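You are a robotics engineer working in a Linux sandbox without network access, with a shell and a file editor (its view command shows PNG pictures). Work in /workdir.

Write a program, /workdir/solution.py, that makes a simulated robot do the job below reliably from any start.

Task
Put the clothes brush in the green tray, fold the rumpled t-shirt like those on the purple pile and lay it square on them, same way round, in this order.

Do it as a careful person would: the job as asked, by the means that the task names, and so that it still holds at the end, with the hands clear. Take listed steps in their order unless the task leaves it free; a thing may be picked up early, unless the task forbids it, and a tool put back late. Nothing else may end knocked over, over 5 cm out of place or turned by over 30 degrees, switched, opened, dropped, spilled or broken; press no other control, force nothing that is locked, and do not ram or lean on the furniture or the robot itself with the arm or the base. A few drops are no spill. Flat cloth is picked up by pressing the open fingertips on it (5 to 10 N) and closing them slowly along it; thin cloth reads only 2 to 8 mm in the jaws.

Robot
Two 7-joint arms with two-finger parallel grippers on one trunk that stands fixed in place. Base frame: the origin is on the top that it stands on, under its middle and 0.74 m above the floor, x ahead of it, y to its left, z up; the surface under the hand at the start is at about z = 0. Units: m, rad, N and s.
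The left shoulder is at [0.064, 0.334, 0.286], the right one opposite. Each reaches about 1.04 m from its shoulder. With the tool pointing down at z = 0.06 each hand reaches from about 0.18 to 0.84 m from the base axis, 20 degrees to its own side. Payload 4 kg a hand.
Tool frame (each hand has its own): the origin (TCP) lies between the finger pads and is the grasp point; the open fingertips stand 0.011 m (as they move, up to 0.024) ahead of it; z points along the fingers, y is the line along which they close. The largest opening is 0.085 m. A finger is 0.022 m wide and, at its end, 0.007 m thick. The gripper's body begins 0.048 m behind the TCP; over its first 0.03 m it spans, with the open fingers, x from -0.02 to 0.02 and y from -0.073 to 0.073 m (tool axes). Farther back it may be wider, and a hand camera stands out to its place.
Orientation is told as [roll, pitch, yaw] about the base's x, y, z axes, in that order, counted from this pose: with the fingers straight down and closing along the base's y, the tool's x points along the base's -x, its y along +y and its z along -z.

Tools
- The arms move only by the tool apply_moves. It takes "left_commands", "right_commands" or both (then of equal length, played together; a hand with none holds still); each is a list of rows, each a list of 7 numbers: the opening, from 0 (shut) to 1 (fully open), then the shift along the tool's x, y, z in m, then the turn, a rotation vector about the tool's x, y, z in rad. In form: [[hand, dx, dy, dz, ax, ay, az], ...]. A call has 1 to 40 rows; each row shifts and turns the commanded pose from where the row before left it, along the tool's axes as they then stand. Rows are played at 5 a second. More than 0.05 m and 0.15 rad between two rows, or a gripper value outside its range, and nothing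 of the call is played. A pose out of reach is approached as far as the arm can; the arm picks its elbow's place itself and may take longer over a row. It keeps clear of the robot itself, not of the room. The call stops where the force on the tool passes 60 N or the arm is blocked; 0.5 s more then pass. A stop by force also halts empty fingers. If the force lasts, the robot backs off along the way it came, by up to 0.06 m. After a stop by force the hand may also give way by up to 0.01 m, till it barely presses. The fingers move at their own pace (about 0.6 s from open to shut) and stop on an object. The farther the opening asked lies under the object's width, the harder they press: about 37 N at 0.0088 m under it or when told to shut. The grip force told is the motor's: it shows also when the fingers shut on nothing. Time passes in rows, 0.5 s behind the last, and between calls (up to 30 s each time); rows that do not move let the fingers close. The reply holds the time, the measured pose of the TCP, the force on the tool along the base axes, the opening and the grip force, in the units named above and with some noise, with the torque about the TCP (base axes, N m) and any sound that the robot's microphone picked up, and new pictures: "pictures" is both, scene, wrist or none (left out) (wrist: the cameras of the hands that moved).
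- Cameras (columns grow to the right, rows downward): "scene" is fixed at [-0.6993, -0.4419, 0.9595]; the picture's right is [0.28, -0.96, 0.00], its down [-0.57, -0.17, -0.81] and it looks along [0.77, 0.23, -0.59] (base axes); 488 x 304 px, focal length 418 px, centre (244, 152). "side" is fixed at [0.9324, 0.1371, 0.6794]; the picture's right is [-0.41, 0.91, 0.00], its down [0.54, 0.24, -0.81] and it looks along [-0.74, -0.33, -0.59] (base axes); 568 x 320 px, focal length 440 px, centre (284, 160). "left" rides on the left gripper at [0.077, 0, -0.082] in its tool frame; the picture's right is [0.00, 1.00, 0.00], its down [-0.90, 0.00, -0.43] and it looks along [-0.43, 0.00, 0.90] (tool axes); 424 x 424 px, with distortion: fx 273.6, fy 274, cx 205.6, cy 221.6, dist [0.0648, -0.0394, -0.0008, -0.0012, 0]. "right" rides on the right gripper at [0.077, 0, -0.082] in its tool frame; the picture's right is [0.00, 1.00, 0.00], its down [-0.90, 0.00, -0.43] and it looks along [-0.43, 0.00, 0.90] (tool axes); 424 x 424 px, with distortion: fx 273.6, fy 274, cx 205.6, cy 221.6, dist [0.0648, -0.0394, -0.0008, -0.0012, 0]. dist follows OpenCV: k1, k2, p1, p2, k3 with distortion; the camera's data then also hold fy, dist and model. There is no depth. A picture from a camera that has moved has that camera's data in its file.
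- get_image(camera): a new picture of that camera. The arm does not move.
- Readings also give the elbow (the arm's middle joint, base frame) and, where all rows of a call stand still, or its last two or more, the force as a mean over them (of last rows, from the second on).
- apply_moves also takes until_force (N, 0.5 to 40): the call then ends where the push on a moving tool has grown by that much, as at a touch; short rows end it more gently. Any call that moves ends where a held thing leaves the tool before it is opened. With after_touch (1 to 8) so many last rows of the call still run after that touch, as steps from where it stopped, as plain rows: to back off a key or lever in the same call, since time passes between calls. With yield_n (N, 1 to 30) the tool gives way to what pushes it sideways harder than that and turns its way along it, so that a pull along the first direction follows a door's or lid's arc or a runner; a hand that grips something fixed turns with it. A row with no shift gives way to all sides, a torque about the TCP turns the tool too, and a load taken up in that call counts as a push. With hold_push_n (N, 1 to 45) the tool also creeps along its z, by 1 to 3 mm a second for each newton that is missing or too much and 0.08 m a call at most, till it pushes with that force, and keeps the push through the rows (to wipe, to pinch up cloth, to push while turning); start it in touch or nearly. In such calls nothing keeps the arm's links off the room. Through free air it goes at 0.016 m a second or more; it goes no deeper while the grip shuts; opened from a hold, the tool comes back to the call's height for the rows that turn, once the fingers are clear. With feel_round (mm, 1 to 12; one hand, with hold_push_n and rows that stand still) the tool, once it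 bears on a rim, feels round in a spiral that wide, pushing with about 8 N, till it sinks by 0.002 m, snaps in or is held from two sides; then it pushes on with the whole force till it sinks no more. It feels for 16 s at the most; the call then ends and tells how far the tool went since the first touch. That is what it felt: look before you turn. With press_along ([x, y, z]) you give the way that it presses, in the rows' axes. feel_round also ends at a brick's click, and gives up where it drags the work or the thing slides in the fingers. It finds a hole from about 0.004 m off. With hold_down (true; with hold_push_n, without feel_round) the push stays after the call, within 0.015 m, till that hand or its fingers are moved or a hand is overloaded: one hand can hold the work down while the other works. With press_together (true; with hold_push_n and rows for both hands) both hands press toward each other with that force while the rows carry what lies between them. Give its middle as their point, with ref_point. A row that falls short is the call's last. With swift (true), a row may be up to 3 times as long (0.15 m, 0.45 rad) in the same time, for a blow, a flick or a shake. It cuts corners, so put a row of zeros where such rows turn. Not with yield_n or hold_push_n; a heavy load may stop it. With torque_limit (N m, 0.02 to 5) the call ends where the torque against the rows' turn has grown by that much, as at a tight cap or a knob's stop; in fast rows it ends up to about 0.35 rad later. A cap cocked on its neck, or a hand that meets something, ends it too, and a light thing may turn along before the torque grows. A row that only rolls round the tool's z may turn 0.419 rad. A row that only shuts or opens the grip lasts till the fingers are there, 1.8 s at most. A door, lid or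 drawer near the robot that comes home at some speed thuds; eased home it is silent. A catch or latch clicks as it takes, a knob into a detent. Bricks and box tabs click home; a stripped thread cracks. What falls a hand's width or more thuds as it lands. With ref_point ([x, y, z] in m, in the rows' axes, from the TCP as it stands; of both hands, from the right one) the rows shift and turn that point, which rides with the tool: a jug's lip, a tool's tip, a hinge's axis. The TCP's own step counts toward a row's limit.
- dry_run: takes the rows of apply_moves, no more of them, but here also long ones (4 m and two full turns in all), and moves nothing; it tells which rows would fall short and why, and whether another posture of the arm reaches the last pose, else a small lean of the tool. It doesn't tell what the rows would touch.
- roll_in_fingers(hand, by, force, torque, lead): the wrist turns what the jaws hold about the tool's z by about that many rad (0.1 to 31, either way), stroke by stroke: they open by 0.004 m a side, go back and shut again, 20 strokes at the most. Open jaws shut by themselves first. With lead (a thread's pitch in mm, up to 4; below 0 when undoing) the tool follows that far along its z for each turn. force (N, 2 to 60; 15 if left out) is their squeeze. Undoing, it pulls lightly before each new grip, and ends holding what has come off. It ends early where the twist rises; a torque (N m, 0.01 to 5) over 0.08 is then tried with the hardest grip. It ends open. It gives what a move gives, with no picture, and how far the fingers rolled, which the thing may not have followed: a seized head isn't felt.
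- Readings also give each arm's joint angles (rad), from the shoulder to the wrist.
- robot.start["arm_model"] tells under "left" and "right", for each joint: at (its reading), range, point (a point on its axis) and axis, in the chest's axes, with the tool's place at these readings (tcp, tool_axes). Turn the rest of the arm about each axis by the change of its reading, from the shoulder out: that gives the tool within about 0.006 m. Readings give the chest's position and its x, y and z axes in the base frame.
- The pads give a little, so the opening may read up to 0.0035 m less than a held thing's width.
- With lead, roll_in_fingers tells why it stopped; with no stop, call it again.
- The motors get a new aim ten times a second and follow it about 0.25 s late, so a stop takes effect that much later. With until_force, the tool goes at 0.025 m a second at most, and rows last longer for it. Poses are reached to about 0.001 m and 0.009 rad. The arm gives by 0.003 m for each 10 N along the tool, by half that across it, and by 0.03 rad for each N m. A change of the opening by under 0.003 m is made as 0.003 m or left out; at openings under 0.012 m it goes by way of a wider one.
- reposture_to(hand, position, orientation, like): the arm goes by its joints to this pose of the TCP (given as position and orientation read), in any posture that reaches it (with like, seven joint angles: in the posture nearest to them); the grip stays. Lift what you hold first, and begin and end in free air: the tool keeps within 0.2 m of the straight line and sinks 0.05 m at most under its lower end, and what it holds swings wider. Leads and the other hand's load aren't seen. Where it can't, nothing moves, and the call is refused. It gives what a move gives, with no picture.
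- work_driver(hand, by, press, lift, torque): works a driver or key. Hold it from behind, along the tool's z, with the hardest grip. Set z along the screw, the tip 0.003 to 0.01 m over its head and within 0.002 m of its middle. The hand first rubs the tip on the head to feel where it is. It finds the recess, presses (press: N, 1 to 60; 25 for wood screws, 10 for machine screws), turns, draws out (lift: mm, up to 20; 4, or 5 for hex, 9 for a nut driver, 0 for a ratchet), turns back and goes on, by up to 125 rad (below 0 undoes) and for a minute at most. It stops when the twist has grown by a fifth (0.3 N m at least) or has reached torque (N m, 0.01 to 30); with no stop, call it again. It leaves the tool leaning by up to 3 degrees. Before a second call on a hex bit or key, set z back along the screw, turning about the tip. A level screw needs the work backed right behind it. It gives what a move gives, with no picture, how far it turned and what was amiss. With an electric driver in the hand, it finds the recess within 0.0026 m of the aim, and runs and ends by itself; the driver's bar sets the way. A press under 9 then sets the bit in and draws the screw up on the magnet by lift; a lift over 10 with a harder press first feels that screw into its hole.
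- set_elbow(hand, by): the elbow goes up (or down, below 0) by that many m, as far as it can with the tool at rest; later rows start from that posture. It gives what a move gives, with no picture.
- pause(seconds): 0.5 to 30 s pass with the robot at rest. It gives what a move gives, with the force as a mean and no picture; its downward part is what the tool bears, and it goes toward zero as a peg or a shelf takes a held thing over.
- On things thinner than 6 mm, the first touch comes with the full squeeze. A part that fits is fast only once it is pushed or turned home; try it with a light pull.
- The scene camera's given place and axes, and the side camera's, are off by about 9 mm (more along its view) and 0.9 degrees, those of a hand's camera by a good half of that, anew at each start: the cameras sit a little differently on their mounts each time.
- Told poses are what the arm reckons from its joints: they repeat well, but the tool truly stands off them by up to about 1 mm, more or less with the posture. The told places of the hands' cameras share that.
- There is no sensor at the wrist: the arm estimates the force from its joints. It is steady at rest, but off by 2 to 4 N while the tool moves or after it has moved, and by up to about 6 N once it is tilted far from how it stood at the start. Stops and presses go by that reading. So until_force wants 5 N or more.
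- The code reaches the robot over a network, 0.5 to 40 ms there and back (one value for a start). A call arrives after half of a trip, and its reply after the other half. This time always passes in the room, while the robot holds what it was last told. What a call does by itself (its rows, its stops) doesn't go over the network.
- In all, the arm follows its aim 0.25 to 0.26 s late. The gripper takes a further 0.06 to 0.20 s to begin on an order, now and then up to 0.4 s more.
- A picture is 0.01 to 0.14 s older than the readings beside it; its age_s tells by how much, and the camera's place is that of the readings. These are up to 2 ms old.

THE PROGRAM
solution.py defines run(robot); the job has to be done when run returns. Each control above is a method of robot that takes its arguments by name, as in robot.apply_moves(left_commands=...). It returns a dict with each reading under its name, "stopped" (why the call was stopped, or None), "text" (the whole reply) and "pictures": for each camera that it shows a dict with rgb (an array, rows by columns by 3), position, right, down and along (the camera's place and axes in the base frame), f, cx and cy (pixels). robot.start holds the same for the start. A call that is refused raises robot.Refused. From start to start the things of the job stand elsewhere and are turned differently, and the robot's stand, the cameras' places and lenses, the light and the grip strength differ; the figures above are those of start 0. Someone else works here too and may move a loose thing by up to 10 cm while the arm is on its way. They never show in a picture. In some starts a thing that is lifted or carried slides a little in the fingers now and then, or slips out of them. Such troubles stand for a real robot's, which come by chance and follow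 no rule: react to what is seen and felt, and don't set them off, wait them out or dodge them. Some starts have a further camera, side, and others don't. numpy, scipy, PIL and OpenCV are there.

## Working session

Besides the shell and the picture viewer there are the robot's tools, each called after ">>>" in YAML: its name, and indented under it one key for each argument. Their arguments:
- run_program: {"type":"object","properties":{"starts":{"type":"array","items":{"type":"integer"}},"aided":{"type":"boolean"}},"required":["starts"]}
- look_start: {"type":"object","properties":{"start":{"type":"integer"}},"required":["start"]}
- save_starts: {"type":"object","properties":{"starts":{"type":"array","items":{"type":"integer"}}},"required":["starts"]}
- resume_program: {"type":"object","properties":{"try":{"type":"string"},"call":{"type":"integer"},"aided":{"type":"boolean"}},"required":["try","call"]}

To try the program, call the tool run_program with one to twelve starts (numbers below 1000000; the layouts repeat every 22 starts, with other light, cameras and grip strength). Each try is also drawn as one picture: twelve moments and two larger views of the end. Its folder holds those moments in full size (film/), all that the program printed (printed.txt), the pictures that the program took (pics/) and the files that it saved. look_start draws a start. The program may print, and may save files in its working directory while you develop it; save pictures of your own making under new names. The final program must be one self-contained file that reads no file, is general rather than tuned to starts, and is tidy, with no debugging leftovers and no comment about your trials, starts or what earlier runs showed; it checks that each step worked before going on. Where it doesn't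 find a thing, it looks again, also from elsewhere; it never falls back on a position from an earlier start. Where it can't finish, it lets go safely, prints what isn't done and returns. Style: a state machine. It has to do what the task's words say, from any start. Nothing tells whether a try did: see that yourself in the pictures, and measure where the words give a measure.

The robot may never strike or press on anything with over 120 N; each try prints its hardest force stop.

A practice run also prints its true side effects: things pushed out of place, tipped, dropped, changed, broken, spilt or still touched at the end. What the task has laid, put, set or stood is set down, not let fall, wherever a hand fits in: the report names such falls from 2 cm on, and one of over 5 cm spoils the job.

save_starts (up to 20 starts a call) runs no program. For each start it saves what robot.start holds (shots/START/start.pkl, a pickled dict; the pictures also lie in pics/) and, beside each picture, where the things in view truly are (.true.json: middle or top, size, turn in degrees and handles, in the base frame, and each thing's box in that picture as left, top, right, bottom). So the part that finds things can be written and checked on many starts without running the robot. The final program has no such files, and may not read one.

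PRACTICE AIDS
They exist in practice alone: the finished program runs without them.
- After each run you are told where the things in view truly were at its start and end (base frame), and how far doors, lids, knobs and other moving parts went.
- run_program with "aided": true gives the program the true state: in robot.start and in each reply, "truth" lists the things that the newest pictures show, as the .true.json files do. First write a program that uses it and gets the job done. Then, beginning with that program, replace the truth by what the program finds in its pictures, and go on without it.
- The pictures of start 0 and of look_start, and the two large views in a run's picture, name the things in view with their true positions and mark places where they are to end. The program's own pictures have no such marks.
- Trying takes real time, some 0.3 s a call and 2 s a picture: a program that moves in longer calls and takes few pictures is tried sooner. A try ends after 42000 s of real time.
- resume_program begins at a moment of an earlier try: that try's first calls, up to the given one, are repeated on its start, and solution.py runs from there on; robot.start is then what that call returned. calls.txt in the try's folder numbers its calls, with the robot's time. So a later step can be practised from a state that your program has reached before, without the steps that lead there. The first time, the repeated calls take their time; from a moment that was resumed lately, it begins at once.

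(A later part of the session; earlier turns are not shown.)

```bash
                h=list(m.held)[0]; del m.held[h]; m.st[h+'_grip_width']=0.; m.st['stopped']='slip'; m.folds=0; m.pos=flat(m.p[h])+0.1*unit(m.own-MIDDLE)*np.abs(np.sin(m.own.real*17+m.own.imag*11)); break
        for h in hs: m.st[h+'_position']=m.p[h].tolist(); m.st[h+'_orientation']=Rotation.from_matrix(m.R[h]@POINTING_DOWN.T).as_euler('xyz').tolist()
        if m.held and all(m.open[h] for h in m.held): m.drop()
        m.st['t']+=0.5+0.2*n; return dict(m.st)
    open={}
    def grip(m,h,w):
        p=m.p[h]; was=m.st[h+'_grip_width']; m.open[h]=w>0.02; yaw=np.angle(flat(m.R[h][:,1]))
        if m.bh==h:
            m.brush=replace(m.brush,centre=flat(p),along=1j*np.exp(1j*yaw)); m.bz=p[2]+0.009
            if w>0.045: m.bh=None; m.bz=0.038
            else: w=0.0416
        elif w<0.04<was and abs(flat(p)-m.brush.centre)<0.02 and abs(p[2]-m.bz)<0.02: m.bh=h; w=0.0416
        if w<0.003:
            k=np.abs(m.pos-flat(p))<0.012
            if h not in m.held and p[2]<0.06+m.z and k.any() and was>0.003: m.held[h]=np.flatnonzero(k)[np.argmin(np.abs(m.pos[k]-flat(p)))]; m.path[h]=[]
            if h in m.held: w=0.004; m.path[h].append((flat(p),p[2],yaw))
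        m.st[h+'_grip_width']=w
    def drop(m):
        P={h:np.array(m.path[h]) for h in m.held}; H_=dict(m.held); m.held={}; h=list(P)[0]; a=P[h]; top=a[:,1].real.max(); end=a[-1,0]
        if top<0.045: return
        far=a[np.abs(a[:,0]-end)>0.05]; back=unit(far[-1,0]-end) if len(far) else 1
        if top<0.14:
            mid=np.mean([(p[0,0]+p[-1,0])/2 for p in P.values()]); u=unit(a[0,0]-end); k=dot(u,m.pos-mid)>0
            m.pos[k]=mirror(m.pos[k],mid,1j*u); m.face[k]*=-1; m.layer[k]=2*m.layer.max()+1-m.layer[k]; m.folds+=1
        elif m.folds>=3:
            turn=np.exp(1j*(a[-1,2]-a[0,2]).real); rel=(m.pos-a[0,0])*turn
            if dot(back,rel.mean())<0: rel=mirror(rel,0,1j*back); m.face*=-1; m.layer*=-1
            m.pos=end+rel; m.z=a[-1,1].real-0.025
        elif len(P)==1:
            r=m.own-m.own[H_[h]]; m.pos=end+back*(np.abs(r)+1j*0.07*np.sin(4*np.angle(r))*np.minimum(np.abs(r)/0.2,1)*np.minimum((np.abs(r).max()-np.abs(r))/0.1+0.2,1)); m.face=np.sign(np.cos(4*np.angle(r))); m.layer=np.angle(r); m.folds=0
        else:
            l,r=m.own[H_['left']],m.own[H_['right']]; A,B=P['left'][-1,0],P['right'][-1,0]; w=(m.own-(l+r)/2)/unit(l-r); E=unit(A-B); sd=np.sign(cross(E,back))
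            v=w.imag*np.sign(w.imag.mean()); v=np.where(v.min()>-0.06,v,np.abs(v))
            m.pos=(A+B)/2+E*w.real*np.clip(abs(A-B)/abs(l-r),0,1)+1j*E*sd*v; m.face=sd*np.where(v==w.imag,1,-1); m.layer=np.sign(w.imag); m.folds=0
    def get_image(m,camera):
        R=m.R[camera]; p=dict(m.start['pictures'][camera]); c,sn=np.cos(CAMERA_PITCH),np.sin(CAMERA_PITCH); p.update(position=m.p[camera]+R@CAMERA_IN_TOOL,right=R[:,1],down=R@[-c,0,-sn],along=R@[-sn,0,c])
        e=m.sq[camera]; al=p['along']+e.real*p['right']-e.imag*p['down']; al/=np.linalg.norm(al); ri=np.cross(p['down'],al); ri/=np.linalg.norm(ri); v=View.__new__(View); v.picture=p; v.position=p['position']; v.axes=np.array([ri,np.cross(al,ri),al])
        K=np.array([[p['f'],0,p['cx']],[0,p['fy'],p['cy']],[0,0,1.]]); n=cv2.undistortPoints(np.stack(np.meshgrid(np.arange(424.),np.arange(424.)),-1).reshape(-1,1,2),K,np.array(p['dist']))[:,0]
        d=np.c_[n,np.ones(len(n))]@v.axes; z=(flat(v.position-d*v.position[2]/np.minimum(d[:,2:],-0.01))-CORNER)/CELL
        im=cv2.remap(m.bg,np.float32(z.imag).reshape(424,424),np.float32(z.real).reshape(424,424),cv2.INTER_LINEAR,borderValue=(140,105,65))
        def px(z,h): return np.int32(np.round(np.stack(v.pixels(xyz(z,h)),-1)*8))
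        def vis(z,h): return (xyz(np.mean(z),h)-v.position)@v.axes[2]>0.08
        def prism(z,lo,hi,col):
            for h in np.linspace(lo,hi,6):
                if vis(z,h): cv2.fillPoly(im,[px(spaced(z,60),h)],col,cv2.LINE_AA,3)
        def cloth():
            r=274*0.0032/max(v.position[2]-m.z,0.1)*8; o=np.argsort(m.layer,kind='stable')
            for q,w in zip(px(m.pos[o],m.z).tolist(),(m.print&(m.face>0))[o]): cv2.circle(im,q,int(r),(160,145,135) if w else (75,22,60),-1,8,3)
        prism(m.tray.corners(),0,0.025,(35,90,35))
        if m.z<0.05: cloth()
        prism(m.pile.centre+m.pile.along*PILE_OUTLINE,0,0.06,(75,22,60)); prism(Box(m.pile.centre-0.06*m.pile.along,m.pile.along,0.02,0.12).corners(),0.06,0.06,(160,145,135))
        if m.z>=0.05: cloth()
        prism(m.brush.corners(),m.bz-0.01,m.bz,(190,125,52))
        p['rgb']=(im+rng.normal(0,2,im.shape)).clip(0,255).astype('u1'); return {'pictures':{camera:p},'stopped':None}
m=Mock()
try: sol.run(m)
except Exception: builtins.print(traceback.format_exc()[-900:])
log=open('log.txt').read().split('\n'); ab={'draw_out':'D','open_strip':'O','spread':'S','fold_side':'F','fold_half':'H','stack':'T'}
own=(m.pos-m.pile.centre)/m.pile.along; neck=own[np.abs(m.own-0.4j)<0.01].mean()
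builtins.print(s,'t%.0f'%m.st['t'],'bad',m.bad,' '.join(ab.get(l.split()[2],'?')+l.split()[3] for l in log if l.startswith('picture') and len(l.split())>3),'|',[l[:60] for l in log if ': ' in l and not l.startswith((' ','true'))][:4],log[-2][:20],'neck %.3f %.3f'%(neck.real,neck.imag))
E
python3 - <<'E'
exec(open('/workdir/tmp/off.py').read())
import __main__
S=pickle.load(open('/workdir/tmp/sites.pkl','rb')); out={}
for s in range(22):
    T=truth(s); f=lambda t:(complex(*t.get('centre',t.get('top'))[:2]),1j*np.exp(1j*np.radians(t['yaw'])))
    out[s]=dict(surface=S[s]['surface'],furniture=S[s]['obstacles'][0][0]<0,pile=f(T['folded school t-shirt']),tray=f(T['green tray']),brush=f(T['clothes brush']),heap=complex(*T['small t-shirt']['centre'][:2]))
pickle.dump(out,open('/workdir/tmp/sites_plain.pkl','wb'))
E
dev/build.sh && time python3 dev/mock.py 0; grep -v '^   t' tmp/m_start0/log.txt | head -60
```

```text
1637 solution.py
0 t160 bad 0 D14.4 D7.0 O0.2 S1.2 F0.1 F0.3 H0.4 T0.1 | [] Done. neck 0.091 0.001
true squint {'left': np.complex128(0.9-0.9j), 'right': np.complex128(4.5+0.7j)}
== survey t 0.0
squint (0.980,-0.944)
squint (4.837,0.994)
  pile (0.279,-0.515) -16 tray (0.267,0.165)
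== take_brush t 10.4
== place_brush t 19.0
== check_brush t 26.6
== inspect t 27.900000000000002
  pile (0.279,-0.515) -16 tray (0.252,0.165)
shirt area 0.0298 box 0.214 x 0.206 print 0.0013 views 1 (0.141,-0.144)
  fit False 50.0
  fit True 37.0
== draw_out t 30.400000000000002
  plan left (0.248,-0.154) -> (0.348,-0.252) yaw -0.53 lean 0.00 cost 14.39
picture 1 draw_out 14.4
== inspect t 45.400000000000006
  pile (0.279,-0.515) -16 tray (0.266,0.163)
shirt area 0.0340 box 0.362 x 0.149 print 0.0001 views 1 (0.440,-0.070)
  fit False 45.1
  fit True 33.7
== open_strip t 46.900000000000006
== draw_out t 46.900000000000006
  plan left (0.535,0.047) -> (0.300,-0.220) yaw 1.25 lean 0.00 cost 7.01
picture 2 draw_out 7.0
== inspect t 60.90000000000001
shirt area 0.0462 box 0.464 x 0.150 print 0.0025 views 1 (0.449,-0.017)
  fit False 42.6
  fit True 27.3
== open_strip t 62.40000000000001
  plan left (0.577,0.145) -> (0.226,-0.082) yaw 4.25 lean 0.00 cost 0.24
  plan right (0.311,-0.200) -> (0.534,-0.390) yaw 6.89 lean 0.15 cost 0.24
picture 3 open_strip 0.2
== inspect t 76.80000000000001
shirt area 0.1009 box 0.491 x 0.299 print 0.0000 views 1 (0.472,-0.154)
  fit False 24.1
  fit True 1.7
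== spread t 79.30000000000001
  plan left (0.486,0.049) -> (0.180,-0.131) yaw 4.64 lean 0.00 cost 1.23
  plan right (0.231,-0.067) -> (0.356,-0.373) yaw 6.07 lean 0.15 cost 1.23
picture 4 spread 1.2
== inspect t 94.7
shirt area 0.1394 box 0.485 x 0.423 print 0.0000 views 1 (0.416,-0.146)
  fit False 2.4
== fold_side t 97.4
  plan right (0.607,-0.287) -> (0.512,-0.317) yaw 5.55 lean 0.00 cost 0.12
  plan left (0.597,0.005) -> (0.350,-0.075) yaw 3.67 lean 0.00 cost 0.12
picture 5 fold_side 0.1
shirt area 0.1074 box 0.424 x 0.335 print 0.0000 views 1 (0.377,-0.159)
  fit True 1.8 crease at hem/shoulder 90 89
== fold_side t 109.9
  plan right (0.345,-0.367) -> (0.436,-0.338) yaw 0.83 lean 0.15 cost 0.27
  plan left (0.179,-0.129) -> (0.433,-0.047) yaw 0.09 lean 0.00 cost 0.27
picture 6 fold_side 0.3
shirt area 0.0746 box 0.425 x 0.184 print 0.0000 views 1 (0.417,-0.149)
== fold_half t 121.2
  plan right (0.478,-0.335) -> (0.360,0.028) yaw 6.86 lean 0.00 cost 0.36
picture 7 fold_half 0.4
shirt area 0.0391 box 0.225 x 0.185 print 0.0000 views 1 (0.387,-0.055)
== stack t 133.7
real	0m11.582s
user	0m14.073s
sys	0m0.877s
```

```bash
cd /workdir && ls && wc -l dev/src/*.py dev/*.py
```

```text
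__pycache__
dev
pics
runs
shots
solution.py
start0
tmp
   162 dev/src/10_geometry.py
   280 dev/src/20_arms.py
   273 dev/src/30_sight.py
   163 dev/src/40_shirt.py
   288 dev/src/50_plans.py
   402 dev/src/60_job.py
    52 dev/base.py
    63 dev/exp.py
    68 dev/hooks.py
    87 dev/kin.py
    92 dev/mock.py
    29 dev/mock0.py
    17 dev/mont.py
  1976 total
```

```bash
cd /workdir && cat dev/src/10_geometry.py dev/src/20_arms.py
```

```text
"""Put the clothes brush in the green tray, then fold the t-shirt and lay it on its pile.

Points and directions on the table are complex numbers, x + iy in the base frame.
The job itself is the state machine `Job` at the end of this file.
"""
from dataclasses import dataclass, replace

import cv2
import numpy as np
from scipy import ndimage
from scipy.spatial.transform import Rotation, Slerp


class Setback(Exception):
    """A step did not work out; the job lets go, looks again and carries on."""


# ----------------------------------------------------------------------------- plane geometry

CELL = 0.004
CORNER = -0.5 - 1.1j
GRID = CORNER + CELL * (np.arange(400)[:, None] + 1j * np.arange(550))


def unit(z):
    return z / np.maximum(np.abs(z), 1e-9)


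def dot(a, b):
    return (np.conj(a) * b).real


def cross(a, b):
    """Positive where b points to the left of a."""
    return (np.conj(a) * b).imag


def mirror(z, point, along):
    return point + along ** 2 * np.conj(z - point)


def off_segment(z, a, b):
    share = np.clip(dot(b - a, z - a) / np.maximum(np.abs(b - a) ** 2, 1e-9), 0, 1)
    return np.abs(z - a - share * (b - a))


def ramp(value, good, bad):
    """A cost that is 0 up to `good` and passes 1 at `bad`."""
    return np.clip((value - good) / (bad - good), 0, None) ** 2


def xyz(z, height):
    return np.stack(np.broadcast_arrays(np.real(z), np.imag(z), height), -1)


def flat(position):
    return position[..., 0] + 1j * position[..., 1]


def cell(z):
    index = (np.asarray(z) - CORNER) / CELL + (0.5 + 0.5j)
    return (np.clip(index.real, 0, GRID.shape[0] - 1).astype(int),
            np.clip(index.imag, 0, GRID.shape[1] - 1).astype(int))


def at(field, z):
    return field[cell(z)]


def outside(mask):
    """Signed distance to the mask's edge, negative within it."""
    def depth(region):
        steps = cv2.distanceTransform(region.astype(np.uint8), cv2.DIST_L2, cv2.DIST_MASK_PRECISE)
        return np.clip(steps - 0.5, 0, 500) * CELL
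    return depth(~mask) - depth(mask)


def drawn(polygon):
    """The cells whose centres lie in the polygon."""
    index = (polygon - CORNER) / CELL
    low = np.maximum(np.floor([index.real.min(), index.imag.min()]), 0).astype(int)
    high = np.maximum(np.ceil([index.real.max(), index.imag.max()]) + 1, 0).astype(int)
    window = slice(low[0], high[0]), slice(low[1], high[1])
    spokes = polygon[:, None, None] - GRID[window]
    mask = np.zeros(GRID.shape, bool)
    mask[window] = np.abs(np.angle(np.roll(spokes, -1, 0) * np.conj(spokes)).sum(0)) > np.pi
    return mask


def opened(mask, radius):
    return outside(outside(mask) < -radius) < radius


def closed(mask, radius):
    return ~opened(~mask, radius)


def area(mask):
    return mask.sum() * CELL ** 2


def patches(mask, least):
    """The connected parts of a mask that have at least this area, largest first."""
    labels, _ = ndimage.label(mask)
    sizes = np.bincount(labels.ravel())[1:] * CELL ** 2
    return [labels == k + 1 for k in np.argsort(-sizes) if sizes[k] >= least]


def border(mask):
    contours, _ = cv2.findContours(mask.astype(np.uint8), cv2.RETR_EXTERNAL, cv2.CHAIN_APPROX_NONE)
    contour = max(contours, key=len)[:, 0]
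    return GRID[contour[:, 1], contour[:, 0]]


def hull(points):
    """The convex hull, anticlockwise."""
    return points[cv2.convexHull(np.float32(xyz(points, 0)[:, :2]), returnPoints=False)[:, 0]]


def spaced(polygon, count):
    """So many points, evenly spread round a closed polygon."""
    ring = np.append(polygon, polygon[0])
    way = np.append(0, np.cumsum(np.abs(np.diff(ring))))
    return np.interp(np.arange(count) * way[-1] / count, way, ring)


@dataclass
class Box:
    """A rectangle on the table; `along` is the unit direction of its length."""
    centre: complex
    along: complex
    length: float
    width: float

    @classmethod
    def around(cls, mask):
        centre, size, degrees = cv2.minAreaRect(np.float32(xyz(GRID[mask], 0)[:, :2]))
        along = np.exp(1j * np.radians(degrees + (0 if size[0] > size[1] else 90)))
        return cls(complex(*centre), along, max(size) + CELL / 2, min(size) + CELL / 2)

    def corners(self, margin=0.0):
        ends, sides = np.array([1, 1, -1, -1]), np.array([-1j, 1j, 1j, -1j])
        return self.centre + self.along * (ends * (self.length / 2 + margin) + sides * (self.width / 2 + margin))

    def mask(self, margin=0.0):
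        return drawn(self.corners(margin))


def minimise(cost, guesses, spread, keep=6, rounds=16, trials=48):
    """Refine the best guesses (rows of parameters) by a shrinking random search."""
    rng = np.random.default_rng(0)
    best = guesses[np.argsort(cost(guesses))[:keep]]
    for scale in np.geomspace(1, 0.06, rounds):
        steps = rng.normal(size=(len(best), trials, len(spread))) * scale * np.asarray(spread)
        steps[:, 0] = 0
        tried = best[:, None] + steps
        costs = cost(tried.reshape(-1, len(spread))).reshape(len(best), trials)
        best = tried[np.arange(len(best)), costs.argmin(1)]
    costs = costs.min(1)
    return best[costs.argmin()], costs.min()


# ----------------------------------------------------------------------------- the arms

HANDS = ("left", "right")
OTHER = {"left": "right", "right": "left"}
BASE = {"left": 0.06 + 0.33j, "right": 0.06 - 0.33j}
JOINT_SIGNS = {"left": np.array([-1, 1, 1, 1, 1, 1, 1]), "right": np.array([1, 1, -1, 1, -1, 1, -1])}
SHOULDER_HEIGHT, UPPER_ARM, FOREARM, WRIST_TO_TCP = 0.2857, 0.4208, 0.3143, 0.3095
FULL_OPENING = 0.085
CAMERA_IN_TOOL = np.array([0.077, 0, -0.082])
CAMERA_PITCH = 0.446
HALF_TURN = np.diag([-1.0, -1, 1])
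POINTING_DOWN = np.diag([-1.0, 1, -1])
# Balls that cover the wrist, the gripper and its camera (tool frame), and the mast: x, y, z, radius.
HAND_BALLS = np.array([[0, 0, -0.24, 0.048], [0, 0, -0.17, 0.048], [0, 0, -0.11, 0.045],
                       [0, 0.04, -0.06, 0.03], [0, -0.04, -0.06, 0.03], [0.075, 0, -0.098, 0.033],
                       [0, 0.025, 0.005, 0.014], [0, -0.025, 0.005, 0.014]])
MAST_BALLS = np.linspace([0, 0, 0.02, 0.052], [-0.15, 0, 0.9, 0.035], 14)


def turn_about(axis, angle):
    """Rotation matrices about x (0), y (1) or z (2)."""
    matrix = np.zeros(np.shape(angle) + (3, 3))
    i, j = (axis + 1) % 3, (axis + 2) % 3
    matrix[..., axis, axis] = 1
    matrix[..., i, i] = matrix[..., j, j] = np.cos(angle)
    matrix[..., j, i] = np.sin(angle)
    matrix[..., i, j] = -np.sin(angle)
    return matrix


def tool_axes(yaw, lean=0j):
    """Fingers down with the camera towards `yaw`, then tipped towards `lean` by its length."""
    towards = np.angle(lean)
    return (turn_about(2, towards) @ turn_about(1, -np.abs(lean)) @ turn_about(2, yaw - towards)
            @ HALF_TURN @ POINTING_DOWN)


def angles_between(axes, other_axes):
    return np.arccos(np.clip(((axes * other_axes).sum((-1, -2)) - 1) / 2, -1, 1))


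def forward(hand, joints):
    """Elbow, wrist, TCP and tool axes at these joint angles."""
    q = np.moveaxis(joints, -1, 0)
    axes = turn_about(2, q[0]) @ turn_about(1, q[1])
    elbow = xyz(BASE[hand], SHOULDER_HEIGHT) + UPPER_ARM * axes[..., 2]
    axes = axes @ turn_about(2, q[2]) @ turn_about(1, q[3])
    wrist = elbow + FOREARM * axes[..., 2]
    axes = axes @ turn_about(2, q[4]) @ turn_about(1, q[5]) @ turn_about(2, q[6]) @ HALF_TURN
    return elbow, wrist, wrist + WRIST_TO_TCP * axes[..., 2], axes


def posture(hand, position, axes):
    """Joint angles for a pose with the elbow up, and their strain: over 1 is out of reach."""
    wrist = position - WRIST_TO_TCP * axes[..., 2] - xyz(BASE[hand], SHOULDER_HEIGHT)
    reach = np.linalg.norm(wrist, axis=-1)
    swing = np.angle(flat(wrist))
    bend = np.arccos(np.clip((reach ** 2 - UPPER_ARM ** 2 - FOREARM ** 2) / (2 * UPPER_ARM * FOREARM), -1, 1))
    lift = (np.arctan2(np.abs(flat(wrist)), wrist[..., 2])
            - np.arctan2(FOREARM * np.sin(bend), UPPER_ARM + FOREARM * np.cos(bend)))
    rest = turn_about(1, -lift - bend) @ turn_about(2, -swing) @ axes @ HALF_TURN
    twist = np.arctan2(rest[..., 1, 2], rest[..., 0, 2])
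    nod = np.arccos(np.clip(rest[..., 2, 2], -1, 1))
    roll = np.arctan2(rest[..., 2, 1], -rest[..., 2, 0])
    strain = (ramp(reach, 0.70, 0.729) + ramp(reach, 0.29, 0.255) + ramp(np.abs(flat(wrist)), 0.1, 0.04)
              + ramp(np.abs(swing), 1.9, 2.6) + ramp(np.abs(twist), 1.0, 2.0) + ramp(nod, 1.78, 1.98)
              + ramp(nod, 0.45, 0.15) + ramp(np.abs(roll), 1.9, 2.7))
    return np.stack([swing, lift, 0 * swing, bend, twist, nod, roll], -1), strain


def lean_table():
    """The outward lean of the tool that an arm needs, by distance and height in centimetres."""
    distance, height, lean = np.meshgrid(np.arange(56) / 50, np.arange(41) / 50, np.linspace(-0.9, 1.5, 41),
                                         indexing="ij")
    _, strain = posture("left", xyz(BASE["left"] + distance, height), tool_axes(0.0, lean + 0j))
    best = lean[0, 0][(lean ** 2 + 2 * strain).argmin(-1)]
    return ndimage.gaussian_filter(best, 0.8, mode="nearest")


LEAN_TABLE = lean_table()


def easy_lean(hand, point, height):
    outward = point - BASE[hand]
    return unit(outward) * ndimage.map_coordinates(LEAN_TABLE, [np.abs(outward) * 50, height * 50], order=1,
                                                   mode="nearest")


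def track_poses(hand, track, yaw, lean):
    """Poses along a track (rows of x, y, z, turn) that begins with this yaw and lean."""
    way = np.append(0, np.cumsum(np.linalg.norm(np.diff(track[:, :3], axis=0), axis=1)))
    kept = np.clip(1 - way / 0.1, 0, 1)
    lean = kept * lean + (1 - kept) * easy_lean(hand, flat(track), track[:, 2])
    return track[:, :3], tool_axes(yaw + track[:, 3] - track[0, 3], lean)


def through(keys, steps=6):
    """Rows that run evenly from each key row to the next."""
    keys = np.array(keys, float)
    return np.vstack([keys[:1]] + [np.linspace(a, b, steps + 1)[1:] for a, b in zip(keys[:-1], keys[1:])])


def body(hand, joints, slack=0.0):
    """Balls that cover an arm. `slack` allows for the elbow, whose place the arm picks itself."""
    elbow, wrist, tcp, axes = forward(hand, joints)
    shoulder = xyz(BASE[hand], SHOULDER_HEIGHT) + 0 * elbow
    play = slack * np.sin(joints[..., 3] / 2)
    links = [(shoulder * [1, 1, share], 0.05) for share in (0.1, 0.4, 0.7, 1)]
    links += [(shoulder + share * (elbow - shoulder), 0.052 + share * play) for share in (0.2, 0.4, 0.6, 0.8, 1)]
    links += [(wrist + share * (elbow - wrist), 0.05 + share * play) for share in (0.75, 0.5, 0.25, 0)]
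    links += [(tcp + axes @ ball[:3], ball[3]) for ball in HAND_BALLS]
    return np.stack([np.concatenate([centre, (radius + 0 * play)[..., None]], -1) for centre, radius in links], -2)


def gap_between(balls, other_balls):
    a, b = balls[..., :, None, :], other_balls[..., None, :, :]
    return (np.linalg.norm(a[..., :3] - b[..., :3], axis=-1) - a[..., 3] - b[..., 3]).min((-1, -2))


def parked(hand):
    """A pose above the arm's own base, off to its side."""
    outward = np.exp(1j * np.sign(BASE[hand].imag))
    return xyz(BASE[hand] + 0.3 * outward, 0.46), tool_axes(np.angle(outward), 0.35 * outward)


class Arms:
    """Plays paths of absolute poses, and keeps the arms off each other and off the site."""

    ELBOW_SLACK = 0.06

    def __init__(self, robot, site):
        self.robot, self.site, self.reply = robot, site, robot.start
        self.pose = {hand: self.measured(hand) for hand in HANDS}
        self.opening = {hand: self.width(hand) for hand in HANDS}

    def measured(self, hand):
        axes = Rotation.from_euler("xyz", self.reply[hand + "_orientation"]).as_matrix() @ POINTING_DOWN
        return np.array(self.reply[hand + "_position"]), axes

    def joints(self, hand):
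        return np.array(self.reply[hand + "_joint angles"]) * JOINT_SIGNS[hand]

    def width(self, hand):
        return self.reply[hand + "_grip_width"]

    def holds(self, hand):
        """Whether the fingers were told to shut and have something between them."""
        return self.opening[hand] < 0.027 and self.width(hand) > self.opening[hand] + 0.001

    def play(self, paths, opening=None, **options):
        """Follow {hand: (positions, axes)} with {hand: a width, or one for each row}; tell why it stopped."""
        count = len(next(iter(paths.values()))[0])
        for first in range(0, count, 40):
            commands = {}
            for hand, (positions, axes) in paths.items():
                widths = np.broadcast_to((opening or {}).get(hand, self.opening[hand]), count)
                rows = commands[hand + "_commands"] = []
                for k in range(first, min(first + 40, count)):
                    position, frame = self.pose[hand]
                    rows.append([min(float(widths[k]) / FULL_OPENING, 1.0),
                                 *(frame.T @ (positions[k] - position)).tolist(),
                                 *Rotation.from_matrix(frame.T @ axes[k]).as_rotvec().tolist()])
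                    self.pose[hand], self.opening[hand] = (positions[k], axes[k]), widths[k]
            missed = self.send(commands, options)
            if self.reply["stopped"]:
                return self.reply["stopped"]
            if missed > 0.025:
                return "a pose was out of reach"
        return None

    def send(self, commands, options):
        """Make one call, and return how far the hands ended from their aims."""
        try:
            self.reply = self.robot.apply_moves(**commands, **options)
        except self.robot.Refused as refusal:
            self.pose = {hand: self.measured(hand) for hand in HANDS}
            raise Setback(f"a move was refused ({refusal})") from refusal
        worst = 0.0
        for hand in HANDS:
            position, axes = self.measured(hand)
            missed = np.linalg.norm(position - self.pose[hand][0])
            if missed > 0.008 or angles_between(axes, self.pose[hand][1]) > 0.04 or self.reply["stopped"]:
                self.pose[hand] = position, axes
            worst = max(worst, missed)
        return worst

    def follow(self, paths, opening=None, **options):
        """Like play, but a stop is a setback."""
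        stopped = self.play(paths, opening, **options)
        if stopped:
            raise Setback(stopped)

    def straight(self, shifts, step=0.04, rows=1):
        """Paths that shift the hands by {hand: vector} without turning them."""
        rows = int(max([rows] + [np.ceil(np.linalg.norm(shift) / step) for shift in shifts.values()]))
        return {hand: (self.pose[hand][0] + np.arange(1, rows + 1)[:, None] / rows * np.asarray(shift),
                       [self.pose[hand][1]] * rows) for hand, shift in shifts.items()}

    def set_fingers(self, hands, width):
        self.follow(self.straight(dict.fromkeys(hands, np.zeros(3))), dict.fromkeys(hands, width))

    def trace(self, tracks, step, **options):
        """Run along {hand: track} from where the hands are, by at most `step` a row."""
        swift = step > 0.045
        poses, effort = {}, 1e-6
        for hand, track in tracks.items():
            position, axes = self.pose[hand]
            lean = unit(flat(axes[:, 2])) * np.arccos(np.clip(-axes[2, 2], -1, 1))
            upright = tool_axes(0.0, lean).T @ axes
            track = np.vstack([np.append(position, track[0, 3]), track[1:]])
            positions, axes = poses[hand] = track_poses(hand, track, np.arctan2(upright[0, 1], upright[0, 0]), lean)
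            effort = np.maximum(effort, np.maximum(np.linalg.norm(np.diff(positions, axis=0), axis=1) / step,
                                                   angles_between(axes[1:], axes[:-1]) / (0.25 if swift else 0.135)))
        effort = np.append(0, np.cumsum(effort))
        moments = np.linspace(0, effort[-1], int(np.ceil(effort[-1])) + 1)[1:]
        self.follow({hand: (np.stack([np.interp(moments, effort, column) for column in positions.T], -1),
                            Slerp(effort, Rotation.from_matrix(axes))(moments).as_matrix())
                     for hand, (positions, axes) in poses.items()}, swift=swift, **options)

    def rise(self, hands, height=0.2):
        """Take the hands straight up to this height."""
        low = [hand for hand in hands if self.pose[hand][0][2] < height - 0.01]
        if low:
            self.trace({hand: through([[*self.pose[hand][0], 0], [*self.pose[hand][0][:2], height, 0]])
                        for hand in low}, 0.07)

    def gaps(self, joint_paths):
        """The least room, at each moment, between the arms and between them and the site."""
        moving = {hand: body(hand, joints, self.ELBOW_SLACK) for hand, joints in joint_paths.items()}
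        bodies = [moving[hand] if hand in moving else body(hand, self.joints(hand)) for hand in HANDS]
        return gap_between(*bodies), np.min([self.site.gap(balls) for balls in moving.values()], 0)

    def travel(self, goals, opening=FULL_OPENING):
        """Go through free air to {hand: (position, axes)}; a hand without a goal parks. Empty hands open."""
        opening = {hand: opening if hand in goals else FULL_OPENING for hand in HANDS}
        goals = {hand: goals.get(hand) or parked(hand) for hand in HANDS}
        ends = {hand: posture(hand, *goals[hand])[0] for hand in goals}
        now = {hand: posture(hand, *self.pose[hand])[0] for hand in HANDS}
        for hand in HANDS:
            now[hand][6] += 2 * np.pi * np.round((self.joints(hand)[6] - now[hand][6]) / (2 * np.pi))
        rests = {hand: posture(hand, *parked(hand))[0] for hand in HANDS}
        plans = [[ends]] + [[{first: ends[first]}, ends] for first in HANDS]
        plans += [[{first: rests[first]}, {OTHER[first]: ends[OTHER[first]]}, ends] for first in HANDS]
        plans += [[{first: rests[first]}, rests, ends] for first in HANDS]
        scored = [(self.room_on_the_way(now, plan), plan) for plan in plans]
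        room, plan = max(scored, key=lambda entry: min(entry[0], 0.03) - 0.002 * len(entry[1]))
        if room < 0:
            raise Setback("there is no free way for the arms")
        for leg in plan:
            self.swing(now, leg, opening)
            now.update(leg)

    def room_on_the_way(self, joints, plan):
        room = np.inf
        for leg in plan:
            after = {**joints, **leg}
            paths = {hand: np.linspace(joints[hand], after[hand], 16) for hand in HANDS}
            heights = np.min([forward(hand, paths[hand])[2][:, 2] for hand in HANDS], 0)
            gaps = np.min([*self.gaps(paths), heights - 0.07], 0)
            room = min(room, gaps[1:].min() - min(gaps[0] - 0.005, 0))
            joints = after
        return room

    def swing(self, start, end, opening):
        """Move the joints evenly from one posture to the other."""
        end = {hand: joints for hand, joints in end.items() if np.abs(joints - start[hand]).max() > 0.002
               or (opening[hand] != self.opening[hand] and not self.holds(hand))}
        if not end:
            return
        rows = 2
        for hand in end:
            _, _, positions, axes = forward(hand, np.linspace(start[hand], end[hand], 21))
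            rows = max(rows, 20 * np.linalg.norm(np.diff(positions, axis=0), axis=1).max() / 0.11,
                       20 * angles_between(axes[1:], axes[:-1]).max() / 0.38,
                       np.abs(end[hand] - start[hand])[:6].max() / 0.24)
        paths = {hand: forward(hand, np.linspace(start[hand], end[hand], int(np.ceil(rows)) + 1)[1:])[2:]
                 for hand in end}
        self.follow(paths, {hand: width for hand, width in opening.items() if not self.holds(hand)}, swift=True)
```

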